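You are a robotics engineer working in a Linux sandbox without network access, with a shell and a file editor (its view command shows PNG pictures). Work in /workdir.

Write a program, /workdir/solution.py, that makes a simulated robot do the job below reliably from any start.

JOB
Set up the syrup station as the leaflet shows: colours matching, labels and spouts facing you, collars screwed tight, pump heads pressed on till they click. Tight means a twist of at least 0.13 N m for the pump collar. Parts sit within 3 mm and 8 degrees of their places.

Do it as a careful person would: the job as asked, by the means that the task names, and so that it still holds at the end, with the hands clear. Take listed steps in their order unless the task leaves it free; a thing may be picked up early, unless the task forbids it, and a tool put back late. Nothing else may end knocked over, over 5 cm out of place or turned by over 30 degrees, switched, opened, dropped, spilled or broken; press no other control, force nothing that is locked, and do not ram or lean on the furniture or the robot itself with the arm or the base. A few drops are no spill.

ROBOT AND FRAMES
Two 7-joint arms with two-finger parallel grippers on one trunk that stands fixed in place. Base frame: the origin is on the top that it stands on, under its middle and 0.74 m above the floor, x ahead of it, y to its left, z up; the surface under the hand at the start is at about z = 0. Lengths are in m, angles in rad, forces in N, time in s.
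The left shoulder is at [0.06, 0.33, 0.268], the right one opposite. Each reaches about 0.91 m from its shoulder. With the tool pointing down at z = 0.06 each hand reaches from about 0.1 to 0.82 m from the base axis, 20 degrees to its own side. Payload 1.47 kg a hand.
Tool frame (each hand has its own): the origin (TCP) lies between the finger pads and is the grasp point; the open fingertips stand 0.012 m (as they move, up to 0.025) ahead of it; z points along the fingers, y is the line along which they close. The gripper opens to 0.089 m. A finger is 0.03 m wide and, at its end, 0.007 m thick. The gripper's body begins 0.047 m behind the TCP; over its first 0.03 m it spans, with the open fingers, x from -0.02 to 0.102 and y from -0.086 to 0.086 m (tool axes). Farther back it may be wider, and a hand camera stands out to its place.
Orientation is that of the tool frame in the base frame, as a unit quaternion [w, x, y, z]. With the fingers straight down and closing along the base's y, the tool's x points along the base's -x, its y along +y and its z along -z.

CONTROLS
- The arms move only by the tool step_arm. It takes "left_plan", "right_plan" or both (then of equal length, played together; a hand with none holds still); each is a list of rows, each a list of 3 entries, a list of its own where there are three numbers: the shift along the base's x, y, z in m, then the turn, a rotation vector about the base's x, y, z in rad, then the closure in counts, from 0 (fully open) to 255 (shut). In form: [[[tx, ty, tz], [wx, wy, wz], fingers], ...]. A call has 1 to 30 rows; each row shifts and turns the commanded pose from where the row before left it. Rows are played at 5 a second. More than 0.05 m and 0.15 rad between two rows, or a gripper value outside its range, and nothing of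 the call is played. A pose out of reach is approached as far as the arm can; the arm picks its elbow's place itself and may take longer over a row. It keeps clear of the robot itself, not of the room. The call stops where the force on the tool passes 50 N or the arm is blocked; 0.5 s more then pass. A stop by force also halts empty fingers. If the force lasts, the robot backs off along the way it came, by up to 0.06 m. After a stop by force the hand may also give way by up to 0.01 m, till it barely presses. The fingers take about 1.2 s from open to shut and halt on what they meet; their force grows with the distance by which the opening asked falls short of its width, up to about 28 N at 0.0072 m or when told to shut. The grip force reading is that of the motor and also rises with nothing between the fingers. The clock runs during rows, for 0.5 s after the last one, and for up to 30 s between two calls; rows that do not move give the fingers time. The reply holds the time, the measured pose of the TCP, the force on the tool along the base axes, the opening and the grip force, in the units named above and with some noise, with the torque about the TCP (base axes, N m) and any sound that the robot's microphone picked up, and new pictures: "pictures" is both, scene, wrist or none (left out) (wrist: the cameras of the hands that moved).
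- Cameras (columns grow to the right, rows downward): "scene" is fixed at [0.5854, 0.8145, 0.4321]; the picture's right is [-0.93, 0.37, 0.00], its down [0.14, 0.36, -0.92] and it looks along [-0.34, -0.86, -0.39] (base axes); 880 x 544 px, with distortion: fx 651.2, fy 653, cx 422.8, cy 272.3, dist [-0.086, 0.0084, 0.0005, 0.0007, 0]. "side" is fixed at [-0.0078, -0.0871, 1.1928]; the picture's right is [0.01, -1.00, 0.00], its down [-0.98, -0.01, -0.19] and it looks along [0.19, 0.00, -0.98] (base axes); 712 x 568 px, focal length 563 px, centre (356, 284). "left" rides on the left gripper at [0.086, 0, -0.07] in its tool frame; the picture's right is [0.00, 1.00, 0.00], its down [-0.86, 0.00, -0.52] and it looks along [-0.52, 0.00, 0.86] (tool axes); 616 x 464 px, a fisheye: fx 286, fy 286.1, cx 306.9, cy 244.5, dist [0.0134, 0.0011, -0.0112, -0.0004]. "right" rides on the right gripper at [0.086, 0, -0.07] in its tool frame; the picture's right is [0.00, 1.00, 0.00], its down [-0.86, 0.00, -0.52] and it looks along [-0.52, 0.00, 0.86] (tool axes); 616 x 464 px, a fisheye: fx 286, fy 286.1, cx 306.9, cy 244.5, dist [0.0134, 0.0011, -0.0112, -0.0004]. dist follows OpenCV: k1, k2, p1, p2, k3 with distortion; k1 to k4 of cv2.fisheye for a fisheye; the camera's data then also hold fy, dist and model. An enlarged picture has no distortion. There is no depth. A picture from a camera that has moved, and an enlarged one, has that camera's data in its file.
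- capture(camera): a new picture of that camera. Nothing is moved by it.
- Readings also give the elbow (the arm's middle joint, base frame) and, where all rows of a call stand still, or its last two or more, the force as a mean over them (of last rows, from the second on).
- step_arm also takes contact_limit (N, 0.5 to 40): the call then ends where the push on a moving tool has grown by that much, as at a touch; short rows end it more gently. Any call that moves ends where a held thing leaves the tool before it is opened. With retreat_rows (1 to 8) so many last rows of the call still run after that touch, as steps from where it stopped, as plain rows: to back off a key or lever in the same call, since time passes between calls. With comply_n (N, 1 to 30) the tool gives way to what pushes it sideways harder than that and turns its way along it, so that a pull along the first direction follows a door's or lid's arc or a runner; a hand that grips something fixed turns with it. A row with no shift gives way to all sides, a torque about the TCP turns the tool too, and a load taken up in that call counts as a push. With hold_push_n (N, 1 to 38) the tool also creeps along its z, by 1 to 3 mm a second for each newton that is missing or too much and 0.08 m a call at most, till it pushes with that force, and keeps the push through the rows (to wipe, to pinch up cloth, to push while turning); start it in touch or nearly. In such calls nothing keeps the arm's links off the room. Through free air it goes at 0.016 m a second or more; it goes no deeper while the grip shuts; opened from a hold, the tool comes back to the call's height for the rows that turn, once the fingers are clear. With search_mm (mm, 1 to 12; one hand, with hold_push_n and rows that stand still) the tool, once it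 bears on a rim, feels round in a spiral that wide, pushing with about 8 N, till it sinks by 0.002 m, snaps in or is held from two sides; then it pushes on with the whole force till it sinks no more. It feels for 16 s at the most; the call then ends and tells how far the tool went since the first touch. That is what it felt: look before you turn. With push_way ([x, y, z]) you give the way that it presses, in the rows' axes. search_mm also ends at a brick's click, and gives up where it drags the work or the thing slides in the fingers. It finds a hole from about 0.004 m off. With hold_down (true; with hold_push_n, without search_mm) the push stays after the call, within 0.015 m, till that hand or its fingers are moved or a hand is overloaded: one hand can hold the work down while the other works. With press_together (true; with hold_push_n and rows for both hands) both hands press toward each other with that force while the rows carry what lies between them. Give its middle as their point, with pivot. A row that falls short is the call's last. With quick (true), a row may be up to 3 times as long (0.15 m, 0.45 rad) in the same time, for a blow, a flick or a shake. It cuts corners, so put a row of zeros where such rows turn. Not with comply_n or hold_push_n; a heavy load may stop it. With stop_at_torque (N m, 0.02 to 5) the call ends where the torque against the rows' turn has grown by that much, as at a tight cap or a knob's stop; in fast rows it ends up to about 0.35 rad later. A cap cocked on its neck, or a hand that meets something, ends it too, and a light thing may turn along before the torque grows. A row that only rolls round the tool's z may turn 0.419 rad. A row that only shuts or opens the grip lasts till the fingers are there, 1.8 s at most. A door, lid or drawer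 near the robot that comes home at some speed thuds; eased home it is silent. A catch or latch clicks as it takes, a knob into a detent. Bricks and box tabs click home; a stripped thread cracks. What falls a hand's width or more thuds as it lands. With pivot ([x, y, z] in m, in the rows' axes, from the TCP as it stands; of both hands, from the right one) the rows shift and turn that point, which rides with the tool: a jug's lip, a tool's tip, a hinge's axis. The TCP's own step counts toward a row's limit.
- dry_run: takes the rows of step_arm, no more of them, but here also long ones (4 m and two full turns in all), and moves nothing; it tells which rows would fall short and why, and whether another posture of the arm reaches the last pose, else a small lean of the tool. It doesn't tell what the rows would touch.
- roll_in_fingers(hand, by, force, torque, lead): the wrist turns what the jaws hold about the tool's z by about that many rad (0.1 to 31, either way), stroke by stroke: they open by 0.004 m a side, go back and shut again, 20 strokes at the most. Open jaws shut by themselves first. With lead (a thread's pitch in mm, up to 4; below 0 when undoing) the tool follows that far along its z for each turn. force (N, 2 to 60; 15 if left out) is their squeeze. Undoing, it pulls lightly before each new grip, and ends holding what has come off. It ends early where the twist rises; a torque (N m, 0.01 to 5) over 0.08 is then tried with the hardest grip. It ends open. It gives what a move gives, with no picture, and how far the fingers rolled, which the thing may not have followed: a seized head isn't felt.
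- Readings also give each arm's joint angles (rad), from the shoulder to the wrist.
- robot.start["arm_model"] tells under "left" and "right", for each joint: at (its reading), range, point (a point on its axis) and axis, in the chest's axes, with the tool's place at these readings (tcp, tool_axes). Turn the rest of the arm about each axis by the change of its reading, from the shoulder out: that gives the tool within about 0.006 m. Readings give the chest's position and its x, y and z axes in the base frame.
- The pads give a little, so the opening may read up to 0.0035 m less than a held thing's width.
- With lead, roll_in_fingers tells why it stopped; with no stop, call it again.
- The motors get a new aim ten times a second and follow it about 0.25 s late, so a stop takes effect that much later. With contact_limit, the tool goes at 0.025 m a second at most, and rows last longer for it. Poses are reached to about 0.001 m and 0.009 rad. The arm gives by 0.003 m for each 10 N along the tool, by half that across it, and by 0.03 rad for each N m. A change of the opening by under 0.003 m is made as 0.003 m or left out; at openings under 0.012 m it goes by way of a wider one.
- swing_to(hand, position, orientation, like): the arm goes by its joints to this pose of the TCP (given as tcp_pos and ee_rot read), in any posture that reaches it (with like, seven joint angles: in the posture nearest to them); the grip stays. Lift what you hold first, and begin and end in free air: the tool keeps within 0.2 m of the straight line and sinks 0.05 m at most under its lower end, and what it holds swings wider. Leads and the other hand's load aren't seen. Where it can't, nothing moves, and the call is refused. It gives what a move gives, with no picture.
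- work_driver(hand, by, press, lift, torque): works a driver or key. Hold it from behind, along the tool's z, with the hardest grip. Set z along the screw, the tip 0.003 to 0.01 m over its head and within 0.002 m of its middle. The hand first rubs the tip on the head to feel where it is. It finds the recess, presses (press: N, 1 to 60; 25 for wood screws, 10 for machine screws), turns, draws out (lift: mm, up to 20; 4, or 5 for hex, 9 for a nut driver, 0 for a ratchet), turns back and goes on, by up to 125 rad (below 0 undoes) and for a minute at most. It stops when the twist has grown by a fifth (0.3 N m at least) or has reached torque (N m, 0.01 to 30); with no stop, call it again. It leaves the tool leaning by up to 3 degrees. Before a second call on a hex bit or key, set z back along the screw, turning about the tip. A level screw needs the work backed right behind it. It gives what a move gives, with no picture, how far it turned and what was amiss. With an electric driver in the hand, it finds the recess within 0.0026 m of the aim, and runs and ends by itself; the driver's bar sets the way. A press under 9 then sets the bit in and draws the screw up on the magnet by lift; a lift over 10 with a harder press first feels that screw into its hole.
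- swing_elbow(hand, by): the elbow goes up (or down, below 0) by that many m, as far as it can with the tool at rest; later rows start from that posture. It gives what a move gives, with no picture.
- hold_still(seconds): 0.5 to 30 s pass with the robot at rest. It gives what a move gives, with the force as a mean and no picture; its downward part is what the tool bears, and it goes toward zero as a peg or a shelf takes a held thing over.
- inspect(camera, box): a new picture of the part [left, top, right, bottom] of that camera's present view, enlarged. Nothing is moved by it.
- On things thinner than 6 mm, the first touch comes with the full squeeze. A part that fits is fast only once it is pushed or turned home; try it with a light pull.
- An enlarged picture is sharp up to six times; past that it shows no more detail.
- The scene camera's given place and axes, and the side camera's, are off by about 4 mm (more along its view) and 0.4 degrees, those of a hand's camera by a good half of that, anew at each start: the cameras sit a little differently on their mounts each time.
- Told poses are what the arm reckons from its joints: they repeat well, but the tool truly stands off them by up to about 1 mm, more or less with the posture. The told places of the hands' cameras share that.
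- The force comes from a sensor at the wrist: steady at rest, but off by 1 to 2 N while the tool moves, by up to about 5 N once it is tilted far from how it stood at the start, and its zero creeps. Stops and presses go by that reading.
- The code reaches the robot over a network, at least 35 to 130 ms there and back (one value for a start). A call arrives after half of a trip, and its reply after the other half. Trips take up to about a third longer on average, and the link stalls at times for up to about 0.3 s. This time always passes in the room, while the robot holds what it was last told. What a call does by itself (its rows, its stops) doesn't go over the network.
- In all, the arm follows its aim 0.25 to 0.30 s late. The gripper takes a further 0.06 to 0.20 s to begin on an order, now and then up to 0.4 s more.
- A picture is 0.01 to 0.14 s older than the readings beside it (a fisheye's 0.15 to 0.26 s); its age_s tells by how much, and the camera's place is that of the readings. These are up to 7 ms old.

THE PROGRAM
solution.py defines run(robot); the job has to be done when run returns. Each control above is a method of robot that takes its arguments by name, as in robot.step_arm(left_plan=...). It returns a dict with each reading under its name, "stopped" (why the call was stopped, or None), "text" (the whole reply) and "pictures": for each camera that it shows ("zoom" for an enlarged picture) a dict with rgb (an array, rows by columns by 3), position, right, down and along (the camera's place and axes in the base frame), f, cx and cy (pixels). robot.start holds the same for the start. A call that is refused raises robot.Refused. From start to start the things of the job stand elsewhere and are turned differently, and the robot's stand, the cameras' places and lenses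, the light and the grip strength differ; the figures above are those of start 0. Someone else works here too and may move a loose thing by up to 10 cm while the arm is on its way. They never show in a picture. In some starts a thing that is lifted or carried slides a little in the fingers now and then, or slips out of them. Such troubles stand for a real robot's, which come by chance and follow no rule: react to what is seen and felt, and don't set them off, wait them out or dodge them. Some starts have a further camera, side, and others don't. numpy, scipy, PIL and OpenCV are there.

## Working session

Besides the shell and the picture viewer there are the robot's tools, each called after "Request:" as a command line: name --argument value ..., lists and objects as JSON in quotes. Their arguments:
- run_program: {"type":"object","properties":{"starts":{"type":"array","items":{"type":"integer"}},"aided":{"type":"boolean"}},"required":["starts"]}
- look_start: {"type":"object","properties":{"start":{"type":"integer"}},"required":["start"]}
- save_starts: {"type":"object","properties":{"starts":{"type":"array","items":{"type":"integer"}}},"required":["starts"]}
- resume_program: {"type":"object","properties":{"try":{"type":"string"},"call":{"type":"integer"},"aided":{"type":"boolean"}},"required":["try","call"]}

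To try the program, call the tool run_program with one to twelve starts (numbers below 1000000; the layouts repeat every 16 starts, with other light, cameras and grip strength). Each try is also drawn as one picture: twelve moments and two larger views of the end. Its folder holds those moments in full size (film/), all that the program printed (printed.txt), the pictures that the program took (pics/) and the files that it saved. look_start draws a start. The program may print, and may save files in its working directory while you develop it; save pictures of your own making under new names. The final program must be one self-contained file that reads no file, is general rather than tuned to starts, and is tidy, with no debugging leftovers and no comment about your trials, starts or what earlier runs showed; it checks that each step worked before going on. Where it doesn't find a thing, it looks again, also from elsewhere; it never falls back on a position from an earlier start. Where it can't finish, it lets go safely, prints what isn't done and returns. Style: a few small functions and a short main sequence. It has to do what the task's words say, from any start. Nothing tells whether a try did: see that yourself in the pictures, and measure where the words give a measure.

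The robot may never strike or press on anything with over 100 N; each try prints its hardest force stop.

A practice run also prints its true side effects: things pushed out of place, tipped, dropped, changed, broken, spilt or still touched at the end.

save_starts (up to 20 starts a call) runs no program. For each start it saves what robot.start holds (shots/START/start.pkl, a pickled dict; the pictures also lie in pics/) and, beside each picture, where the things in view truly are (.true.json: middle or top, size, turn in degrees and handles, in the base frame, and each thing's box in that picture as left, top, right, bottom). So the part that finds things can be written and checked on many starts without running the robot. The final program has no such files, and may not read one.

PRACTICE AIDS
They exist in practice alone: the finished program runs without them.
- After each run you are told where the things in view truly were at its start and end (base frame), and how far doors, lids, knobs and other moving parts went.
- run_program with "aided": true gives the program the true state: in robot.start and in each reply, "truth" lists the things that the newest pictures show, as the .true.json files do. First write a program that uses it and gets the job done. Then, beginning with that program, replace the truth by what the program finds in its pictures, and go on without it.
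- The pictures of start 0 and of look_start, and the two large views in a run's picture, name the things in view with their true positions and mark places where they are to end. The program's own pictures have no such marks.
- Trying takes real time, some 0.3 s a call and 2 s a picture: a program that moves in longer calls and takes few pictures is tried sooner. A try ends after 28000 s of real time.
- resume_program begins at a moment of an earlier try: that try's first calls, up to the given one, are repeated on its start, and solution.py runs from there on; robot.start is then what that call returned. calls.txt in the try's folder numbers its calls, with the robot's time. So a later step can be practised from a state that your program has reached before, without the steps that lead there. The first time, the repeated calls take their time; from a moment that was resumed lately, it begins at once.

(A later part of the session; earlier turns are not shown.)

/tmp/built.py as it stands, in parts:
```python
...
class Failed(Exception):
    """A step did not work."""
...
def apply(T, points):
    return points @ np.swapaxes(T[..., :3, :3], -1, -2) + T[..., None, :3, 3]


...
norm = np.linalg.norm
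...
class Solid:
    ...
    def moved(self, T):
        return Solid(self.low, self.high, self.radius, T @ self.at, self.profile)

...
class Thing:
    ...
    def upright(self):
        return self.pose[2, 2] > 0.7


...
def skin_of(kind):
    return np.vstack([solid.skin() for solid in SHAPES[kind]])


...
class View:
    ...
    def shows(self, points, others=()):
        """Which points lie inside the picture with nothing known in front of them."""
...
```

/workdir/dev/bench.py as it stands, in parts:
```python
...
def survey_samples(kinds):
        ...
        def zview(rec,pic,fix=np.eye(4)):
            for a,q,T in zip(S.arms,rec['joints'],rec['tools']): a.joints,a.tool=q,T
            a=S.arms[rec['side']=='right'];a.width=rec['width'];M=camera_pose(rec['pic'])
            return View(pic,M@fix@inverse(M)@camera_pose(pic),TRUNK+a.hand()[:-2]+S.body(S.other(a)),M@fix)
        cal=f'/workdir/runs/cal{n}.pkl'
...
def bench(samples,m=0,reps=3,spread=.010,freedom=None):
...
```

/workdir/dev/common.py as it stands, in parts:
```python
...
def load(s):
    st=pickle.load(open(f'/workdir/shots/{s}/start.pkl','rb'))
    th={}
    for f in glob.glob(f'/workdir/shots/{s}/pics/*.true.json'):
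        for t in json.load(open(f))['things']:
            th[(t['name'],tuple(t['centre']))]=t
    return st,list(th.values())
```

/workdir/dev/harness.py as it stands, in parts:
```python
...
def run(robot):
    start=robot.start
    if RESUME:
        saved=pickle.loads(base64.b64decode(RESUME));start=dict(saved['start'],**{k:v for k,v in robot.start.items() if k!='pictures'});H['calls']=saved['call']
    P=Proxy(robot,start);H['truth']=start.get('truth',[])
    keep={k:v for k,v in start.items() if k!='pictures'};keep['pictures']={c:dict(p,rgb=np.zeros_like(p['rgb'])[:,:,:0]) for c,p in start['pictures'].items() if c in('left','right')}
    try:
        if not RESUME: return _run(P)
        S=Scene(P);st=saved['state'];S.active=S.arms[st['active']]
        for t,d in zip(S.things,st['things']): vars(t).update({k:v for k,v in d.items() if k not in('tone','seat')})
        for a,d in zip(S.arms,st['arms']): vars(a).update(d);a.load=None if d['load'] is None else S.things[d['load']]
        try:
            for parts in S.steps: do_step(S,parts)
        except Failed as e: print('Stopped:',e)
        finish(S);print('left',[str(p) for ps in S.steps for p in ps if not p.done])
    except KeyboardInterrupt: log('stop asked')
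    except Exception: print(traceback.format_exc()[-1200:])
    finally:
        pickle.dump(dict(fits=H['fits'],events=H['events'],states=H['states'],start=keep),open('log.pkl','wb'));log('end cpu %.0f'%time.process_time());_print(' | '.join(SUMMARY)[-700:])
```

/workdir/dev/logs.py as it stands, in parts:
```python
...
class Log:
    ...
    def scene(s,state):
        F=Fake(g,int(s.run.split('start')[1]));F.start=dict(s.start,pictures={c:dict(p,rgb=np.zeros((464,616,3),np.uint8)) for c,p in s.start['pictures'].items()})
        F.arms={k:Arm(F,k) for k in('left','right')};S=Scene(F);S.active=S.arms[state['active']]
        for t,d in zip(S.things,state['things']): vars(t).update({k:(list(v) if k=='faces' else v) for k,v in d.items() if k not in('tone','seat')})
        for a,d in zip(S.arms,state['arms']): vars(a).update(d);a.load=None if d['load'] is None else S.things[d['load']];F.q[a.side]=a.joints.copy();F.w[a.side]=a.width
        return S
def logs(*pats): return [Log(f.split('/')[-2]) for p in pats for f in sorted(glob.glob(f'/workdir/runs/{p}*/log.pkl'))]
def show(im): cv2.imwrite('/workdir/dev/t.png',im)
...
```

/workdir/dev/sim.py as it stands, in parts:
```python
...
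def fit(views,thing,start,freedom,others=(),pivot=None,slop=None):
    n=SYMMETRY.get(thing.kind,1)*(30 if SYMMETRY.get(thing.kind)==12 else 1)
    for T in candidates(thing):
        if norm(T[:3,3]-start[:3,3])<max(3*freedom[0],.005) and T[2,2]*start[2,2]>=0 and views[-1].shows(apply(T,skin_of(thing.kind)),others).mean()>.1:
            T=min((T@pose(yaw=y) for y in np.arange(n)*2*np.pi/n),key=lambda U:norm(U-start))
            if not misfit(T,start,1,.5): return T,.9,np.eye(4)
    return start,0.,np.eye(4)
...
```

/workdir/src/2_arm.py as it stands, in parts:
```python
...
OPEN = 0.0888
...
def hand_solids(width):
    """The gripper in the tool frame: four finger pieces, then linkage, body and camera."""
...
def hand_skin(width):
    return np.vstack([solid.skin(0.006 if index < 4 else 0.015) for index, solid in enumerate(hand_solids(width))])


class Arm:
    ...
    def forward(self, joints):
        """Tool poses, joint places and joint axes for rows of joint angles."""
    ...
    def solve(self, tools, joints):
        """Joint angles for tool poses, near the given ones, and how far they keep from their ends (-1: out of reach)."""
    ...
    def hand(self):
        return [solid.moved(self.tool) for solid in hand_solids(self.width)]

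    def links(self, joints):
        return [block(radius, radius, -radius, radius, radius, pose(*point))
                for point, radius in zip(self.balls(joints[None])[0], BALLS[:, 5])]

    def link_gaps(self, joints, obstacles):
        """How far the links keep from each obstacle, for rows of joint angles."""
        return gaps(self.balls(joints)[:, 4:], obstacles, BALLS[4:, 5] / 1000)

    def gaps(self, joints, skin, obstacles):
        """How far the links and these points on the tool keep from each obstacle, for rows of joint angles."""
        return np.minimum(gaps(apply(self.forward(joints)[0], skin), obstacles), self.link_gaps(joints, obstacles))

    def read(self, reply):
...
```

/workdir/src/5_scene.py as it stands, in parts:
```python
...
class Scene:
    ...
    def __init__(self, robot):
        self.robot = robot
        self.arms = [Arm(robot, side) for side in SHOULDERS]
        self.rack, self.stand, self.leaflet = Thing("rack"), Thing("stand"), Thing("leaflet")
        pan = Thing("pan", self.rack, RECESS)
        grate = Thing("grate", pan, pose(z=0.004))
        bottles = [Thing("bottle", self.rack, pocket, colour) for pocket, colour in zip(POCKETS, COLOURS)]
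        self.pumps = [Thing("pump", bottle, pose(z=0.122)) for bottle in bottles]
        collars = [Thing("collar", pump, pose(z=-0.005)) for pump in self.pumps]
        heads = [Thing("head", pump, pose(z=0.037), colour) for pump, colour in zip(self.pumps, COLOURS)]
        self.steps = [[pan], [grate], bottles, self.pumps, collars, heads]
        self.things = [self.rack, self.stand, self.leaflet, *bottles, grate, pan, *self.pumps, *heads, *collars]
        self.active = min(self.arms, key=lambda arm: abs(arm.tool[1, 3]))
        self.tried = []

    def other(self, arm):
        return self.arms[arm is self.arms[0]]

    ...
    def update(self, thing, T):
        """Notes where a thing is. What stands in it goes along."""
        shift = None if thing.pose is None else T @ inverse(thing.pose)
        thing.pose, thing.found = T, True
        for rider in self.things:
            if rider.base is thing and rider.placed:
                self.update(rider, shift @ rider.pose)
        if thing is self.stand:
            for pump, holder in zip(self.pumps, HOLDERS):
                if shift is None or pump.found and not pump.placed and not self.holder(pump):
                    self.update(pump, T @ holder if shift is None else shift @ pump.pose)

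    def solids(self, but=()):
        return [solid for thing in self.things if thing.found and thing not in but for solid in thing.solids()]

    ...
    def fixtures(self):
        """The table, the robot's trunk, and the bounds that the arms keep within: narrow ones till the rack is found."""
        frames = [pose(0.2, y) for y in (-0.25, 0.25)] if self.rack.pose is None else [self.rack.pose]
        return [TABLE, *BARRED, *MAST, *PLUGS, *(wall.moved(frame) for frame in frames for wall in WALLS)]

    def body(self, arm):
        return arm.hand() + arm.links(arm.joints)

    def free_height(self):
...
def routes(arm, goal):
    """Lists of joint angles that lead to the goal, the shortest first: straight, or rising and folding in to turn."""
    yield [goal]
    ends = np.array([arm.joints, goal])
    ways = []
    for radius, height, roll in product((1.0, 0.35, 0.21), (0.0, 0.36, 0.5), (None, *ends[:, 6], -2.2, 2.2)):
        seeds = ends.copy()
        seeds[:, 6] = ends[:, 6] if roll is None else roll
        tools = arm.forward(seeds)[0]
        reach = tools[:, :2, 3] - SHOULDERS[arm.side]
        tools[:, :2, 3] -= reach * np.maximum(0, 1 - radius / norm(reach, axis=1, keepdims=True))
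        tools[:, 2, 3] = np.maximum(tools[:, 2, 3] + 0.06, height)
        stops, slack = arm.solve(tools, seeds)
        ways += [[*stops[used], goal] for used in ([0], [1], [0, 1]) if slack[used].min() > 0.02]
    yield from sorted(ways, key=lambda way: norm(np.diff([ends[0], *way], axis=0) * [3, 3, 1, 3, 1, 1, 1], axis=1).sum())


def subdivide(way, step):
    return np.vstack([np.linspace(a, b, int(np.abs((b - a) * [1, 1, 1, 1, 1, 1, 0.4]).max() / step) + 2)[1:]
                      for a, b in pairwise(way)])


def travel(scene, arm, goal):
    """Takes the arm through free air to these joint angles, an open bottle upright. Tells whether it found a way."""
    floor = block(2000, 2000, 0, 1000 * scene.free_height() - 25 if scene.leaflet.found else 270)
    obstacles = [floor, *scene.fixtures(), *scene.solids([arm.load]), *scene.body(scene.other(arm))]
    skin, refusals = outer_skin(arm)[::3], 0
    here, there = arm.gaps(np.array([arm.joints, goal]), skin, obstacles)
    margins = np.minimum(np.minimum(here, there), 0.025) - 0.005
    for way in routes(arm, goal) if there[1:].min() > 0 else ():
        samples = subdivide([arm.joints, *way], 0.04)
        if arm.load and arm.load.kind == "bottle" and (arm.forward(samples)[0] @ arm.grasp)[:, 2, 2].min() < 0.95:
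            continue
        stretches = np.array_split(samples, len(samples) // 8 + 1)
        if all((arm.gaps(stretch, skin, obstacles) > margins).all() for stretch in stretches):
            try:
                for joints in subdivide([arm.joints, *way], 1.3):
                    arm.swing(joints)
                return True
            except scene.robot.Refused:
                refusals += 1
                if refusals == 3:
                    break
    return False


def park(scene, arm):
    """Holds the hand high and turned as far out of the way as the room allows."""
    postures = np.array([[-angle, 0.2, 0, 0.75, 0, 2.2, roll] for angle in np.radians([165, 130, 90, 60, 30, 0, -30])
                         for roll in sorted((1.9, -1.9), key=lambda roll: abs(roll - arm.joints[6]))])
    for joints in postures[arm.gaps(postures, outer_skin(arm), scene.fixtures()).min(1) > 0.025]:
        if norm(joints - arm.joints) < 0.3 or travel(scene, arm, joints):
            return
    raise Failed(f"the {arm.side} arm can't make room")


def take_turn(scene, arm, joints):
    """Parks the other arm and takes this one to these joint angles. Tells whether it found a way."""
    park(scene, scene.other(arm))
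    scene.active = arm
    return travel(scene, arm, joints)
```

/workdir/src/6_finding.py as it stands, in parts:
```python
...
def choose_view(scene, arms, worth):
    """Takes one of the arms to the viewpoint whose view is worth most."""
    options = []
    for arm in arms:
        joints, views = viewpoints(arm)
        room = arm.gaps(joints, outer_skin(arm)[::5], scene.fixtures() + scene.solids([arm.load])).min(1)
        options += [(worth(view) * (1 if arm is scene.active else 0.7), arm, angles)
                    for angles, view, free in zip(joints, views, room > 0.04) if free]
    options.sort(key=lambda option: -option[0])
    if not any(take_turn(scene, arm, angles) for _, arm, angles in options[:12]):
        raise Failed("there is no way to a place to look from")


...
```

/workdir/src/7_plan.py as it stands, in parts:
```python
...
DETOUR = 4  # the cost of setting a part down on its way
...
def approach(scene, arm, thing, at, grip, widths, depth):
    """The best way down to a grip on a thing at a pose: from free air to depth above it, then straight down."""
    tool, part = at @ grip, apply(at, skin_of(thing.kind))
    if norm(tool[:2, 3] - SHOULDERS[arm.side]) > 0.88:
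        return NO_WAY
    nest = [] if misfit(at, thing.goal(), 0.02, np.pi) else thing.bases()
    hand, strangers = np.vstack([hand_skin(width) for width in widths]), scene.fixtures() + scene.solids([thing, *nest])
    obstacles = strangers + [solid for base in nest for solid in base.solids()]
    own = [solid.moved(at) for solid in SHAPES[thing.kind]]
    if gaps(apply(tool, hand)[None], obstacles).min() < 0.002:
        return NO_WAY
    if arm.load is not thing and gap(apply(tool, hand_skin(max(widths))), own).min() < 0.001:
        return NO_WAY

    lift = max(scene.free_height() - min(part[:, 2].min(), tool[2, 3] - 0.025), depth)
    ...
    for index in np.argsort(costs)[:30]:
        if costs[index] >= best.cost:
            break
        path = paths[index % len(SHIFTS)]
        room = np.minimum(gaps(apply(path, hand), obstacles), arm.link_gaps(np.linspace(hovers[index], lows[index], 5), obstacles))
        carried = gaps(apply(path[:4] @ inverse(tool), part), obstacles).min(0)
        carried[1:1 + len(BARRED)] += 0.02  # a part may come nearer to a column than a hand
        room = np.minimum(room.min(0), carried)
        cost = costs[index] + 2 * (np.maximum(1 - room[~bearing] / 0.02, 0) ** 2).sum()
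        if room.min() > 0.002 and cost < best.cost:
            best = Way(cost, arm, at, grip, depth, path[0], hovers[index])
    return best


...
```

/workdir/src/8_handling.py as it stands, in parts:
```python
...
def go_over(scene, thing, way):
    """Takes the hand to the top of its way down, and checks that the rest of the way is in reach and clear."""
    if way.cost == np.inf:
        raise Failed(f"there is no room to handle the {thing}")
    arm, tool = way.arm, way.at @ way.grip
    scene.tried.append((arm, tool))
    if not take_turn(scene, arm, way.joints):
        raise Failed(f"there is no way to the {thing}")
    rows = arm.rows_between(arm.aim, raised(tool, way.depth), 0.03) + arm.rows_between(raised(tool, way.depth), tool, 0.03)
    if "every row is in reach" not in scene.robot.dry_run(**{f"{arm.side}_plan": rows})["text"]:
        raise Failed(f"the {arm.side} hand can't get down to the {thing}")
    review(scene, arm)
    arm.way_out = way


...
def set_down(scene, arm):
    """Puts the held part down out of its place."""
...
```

```bash
cd /workdir && python - <<'E'
p='src/2_arm.py';s=open(p).read()
s=s.replace('''    def link_gaps(self''','''    def body(self, joints):
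        tool = self.forward(joints[None])[0][0]
        return [solid.moved(tool) for solid in hand_solids(self.width)] + self.links(joints)

    def link_gaps(self''')
open(p,'w').write(s)

p='src/5_scene.py';s=open(p).read()
s=s.replace('''    def body(self, arm):
        return arm.hand() + arm.links(arm.joints)
''','''    def partner(self, arm):
        """The solids of the other arm as it stands."""
        return self.other(arm).body(self.other(arm).joints)
''')
s=s.replace("*scene.body(scene.other(arm))]","*scene.partner(arm)]")
s=s.replace('''def travel(scene, arm, goal):''','''def levelled(arm, way):
    """The way in short stretches, bent so that the held thing stays upright."""
    stops = subdivide(way, 0.4)
    tools = arm.forward(stops)[0]
    leans = np.cross((tools @ arm.grasp)[:, :3, 2], [0, 0, 1])
    tools[:-1, :3, :3] = Rotation.from_rotvec(leans[:-1]).as_matrix() @ tools[:-1, :3, :3]
    bent, slack = arm.solve(tools, stops)
    return [way[0], *np.where(slack[:, None] > 0.02, bent, stops)]


def travel(scene, arm, goal):''')
a=s.index("    for way in routes(arm, goal) if");b=s.index("        stretches =")
s=s[:a]+'''    spills = lambda way: arm.load and arm.load.kind == "bottle" and (
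        arm.forward(subdivide(way, 0.1))[0] @ arm.grasp)[:, 2, 2].min() < 0.96
    for way in routes(arm, goal) if there[1:].min() > 0 else ():
        if spills(way) and spills(way := levelled(arm, way)):
            continue
        samples = subdivide(way, 0.04)
'''+s[b:]
s=s.replace("for joints in subdivide([arm.joints, *way], 1.3):","for joints in subdivide(way, 1.3):")
s=s.replace("    yield [goal]\n    ends = np.array([arm.joints, goal])\n","    ends = np.array([arm.joints, goal])\n    yield ends\n")
s=s.replace("ways += [[*stops[used], goal]","ways += [[ends[0], *stops[used], goal]").replace("np.diff([ends[0], *way], axis=0)","np.diff(way, axis=0)")
a=s.index('def park(');b=s.index('def take_turn')
s=s[:a]+'''def berths(scene, arm):
    """Joint angles that hold the hand high and out of the way, the furthest turned aside first."""
    postures = np.array([[-angle, 0.2, 0, 0.75, 0, 2.2, roll] for angle in np.radians([165, 130, 90, 60, 30, 0, -30])
                         for roll in sorted((1.9, -1.9), key=lambda roll: abs(roll - arm.joints[6]))])
    return postures[arm.gaps(postures, hand_skin(OPEN)[::5], scene.fixtures()).min(1) > 0.025]


def park(scene, arm):
    if not any(norm(joints - arm.joints) < 0.3 or travel(scene, arm, joints) for joints in berths(scene, arm)):
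        raise Failed(f"the {arm.side} arm can't make room")


'''+s[b:]
s=s.replace('''        self.tried = []
''','''        self.tried, self.parked = [], {}
''')
s=s.replace('''        if thing is self.stand:
''','''        if thing is self.rack and shift is None:
            self.parked = {self.other(arm): arm.body(berths(self, arm)[0]) for arm in self.arms}
        if thing is self.stand:
''')
open(p,'w').write(s)

p='src/6_finding.py';s=open(p).read()
s=s.replace("scene.body(scene.other(arm))","scene.partner(arm)")
s=s.replace("scene.fixtures() + scene.solids([arm.load])).min(1)","scene.fixtures() + scene.solids([arm.load]) + scene.parked.get(arm, [])).min(1)")
open(p,'w').write(s)

p='src/7_plan.py';s=open(p).read()
s=s.replace("hand, strangers = np.vstack([hand_skin(width) for width in widths]), scene.fixtures() + scene.solids([thing, *nest])","hand = np.vstack([hand_skin(width) for width in widths])\n    strangers = scene.fixtures() + scene.parked[arm] + scene.solids([thing, *nest])")
s=s.replace('''        cost = costs[index] + 2 * (np.maximum(1 - room[~bearing] / 0.02, 0) ** 2).sum()
''','''        cost = costs[index] + 2 * norm(np.maximum(1 - room[~bearing] / 0.02, 0) ** 2)
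''')
open(p,'w').write(s)
p='src/8_handling.py';s=open(p).read()
s=s.replace('''    if way.cost == np.inf:
        return set_down(scene, arm)
''','''    if way.cost > DETOUR + 1:
        return set_down(scene, arm)
''')
open(p,'w').write(s)
p='dev/harness.py';s=open(p).read()
s=s.replace("        try:\n            for parts in S.steps","        S.parked={S.other(a):a.body(berths(S,a)[0]) for a in S.arms}\n        try:\n            for parts in S.steps")
open(p,'w').write(s)
p='dev/logs.py';s=open(p).read()
s=s.replace("        return S\n","        S.parked={S.other(a):a.body(berths(S,a)[0]) for a in S.arms}\n        return S\n")
open(p,'w').write(s)
p='dev/bench.py';s=open(p).read()
s=s.replace("S.body(S.other(a))","S.partner(a)");open(p,'w').write(s)
p='dev/sim.py';s=open(p).read()
s=s.replace("and views[-1].shows(apply(T,skin_of(thing.kind)),others).mean()>.1:","and (thing.placed or views[-1].shows(apply(T,skin_of(thing.kind)),others).mean()>.1):");open(p,'w').write(s)
E
export OMP_NUM_THREADS=1 OPENBLAS_NUM_THREADS=1; cd dev; (python sim.py 0 7 3 1 5 2>&1 | tail -8 | cut -c1-700 > /tmp/s3) & python sim.py 0 14 8 2 2>&1 | tail -8 | cut -c1-700; wait; cat /tmp/s3
```

```text
14 cpu 176 calls 961 sim 976 | The syrup station is set up.
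8 cpu 176 calls 1005 sim 1123 | !: there is no way to the green head | !: there is no way to the green head | !: there is no way to the green head | !: there is no way to the green head | The syrup station is set up.
2 cpu 108 calls 631 sim 691 | collar: NONE | !: there is no room to handle the collar | collar: NONE | !: there is no room to handle the collar | collar: NONE | !: there is no room to handle the collar | collar: NONE | !: there is no room to handle the collar
7 cpu 122 calls 380 sim 404 | yellow bottle: r c4.9 p40 sw1.0 sh0 [0.08 0.2 ] | !: the yellow bottle can't be made out between the jaws | !: the yellow bottle can't be made out between the jaws | !: there is no way to the yellow bottle | !: there is no way to the yellow bottle | !: the yellow bottle can't be made out between the jaws | !: the yellow bottle can't be made out between the jaws | !: the yellow bottle can't be made out between the jaws
3 cpu 60 calls 1037 sim 1229 | !: there is no way to the pan | The syrup station is set up.
1 cpu 38 calls 946 sim 978 | The syrup station is set up.
5 cpu 56 calls 962 sim 1001 | The syrup station is set up.
```

```bash
cd /workdir && wc -l src/*.py dev/*.py
```

```text
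   143 src/1_geometry.py
   169 src/2_arm.py
    76 src/3_things.py
   193 src/4_view.py
   152 src/5_scene.py
   205 src/6_finding.py
   132 src/7_plan.py
   160 src/8_handling.py
    66 src/9_main.py
    49 dev/bench.py
     8 dev/common.py
    61 dev/data.py
    37 dev/fake.py
    37 dev/fitrack.py
   106 dev/harness.py
    23 dev/lib0.py
    68 dev/lib1.py
    48 dev/logs.py
    33 dev/mk_layouts.py
     1 dev/model14.py
    18 dev/plan.py
     4 dev/resume.py
    74 dev/sim.py
    10 dev/t_big.py
    16 dev/t_big2.py
    11 dev/t_fit.py
    24 dev/t_label.py
    15 dev/t_leaf.py
    46 dev/t_plan.py
    21 dev/t_probe.py
    21 dev/t_scan.py
    41 dev/t_shape.py
     5 dev/t_sheet.py
    26 dev/t_spots.py
    60 dev/t_survey.py
    12 dev/t_swing.py
    29 dev/viz.py
  2200 total
```

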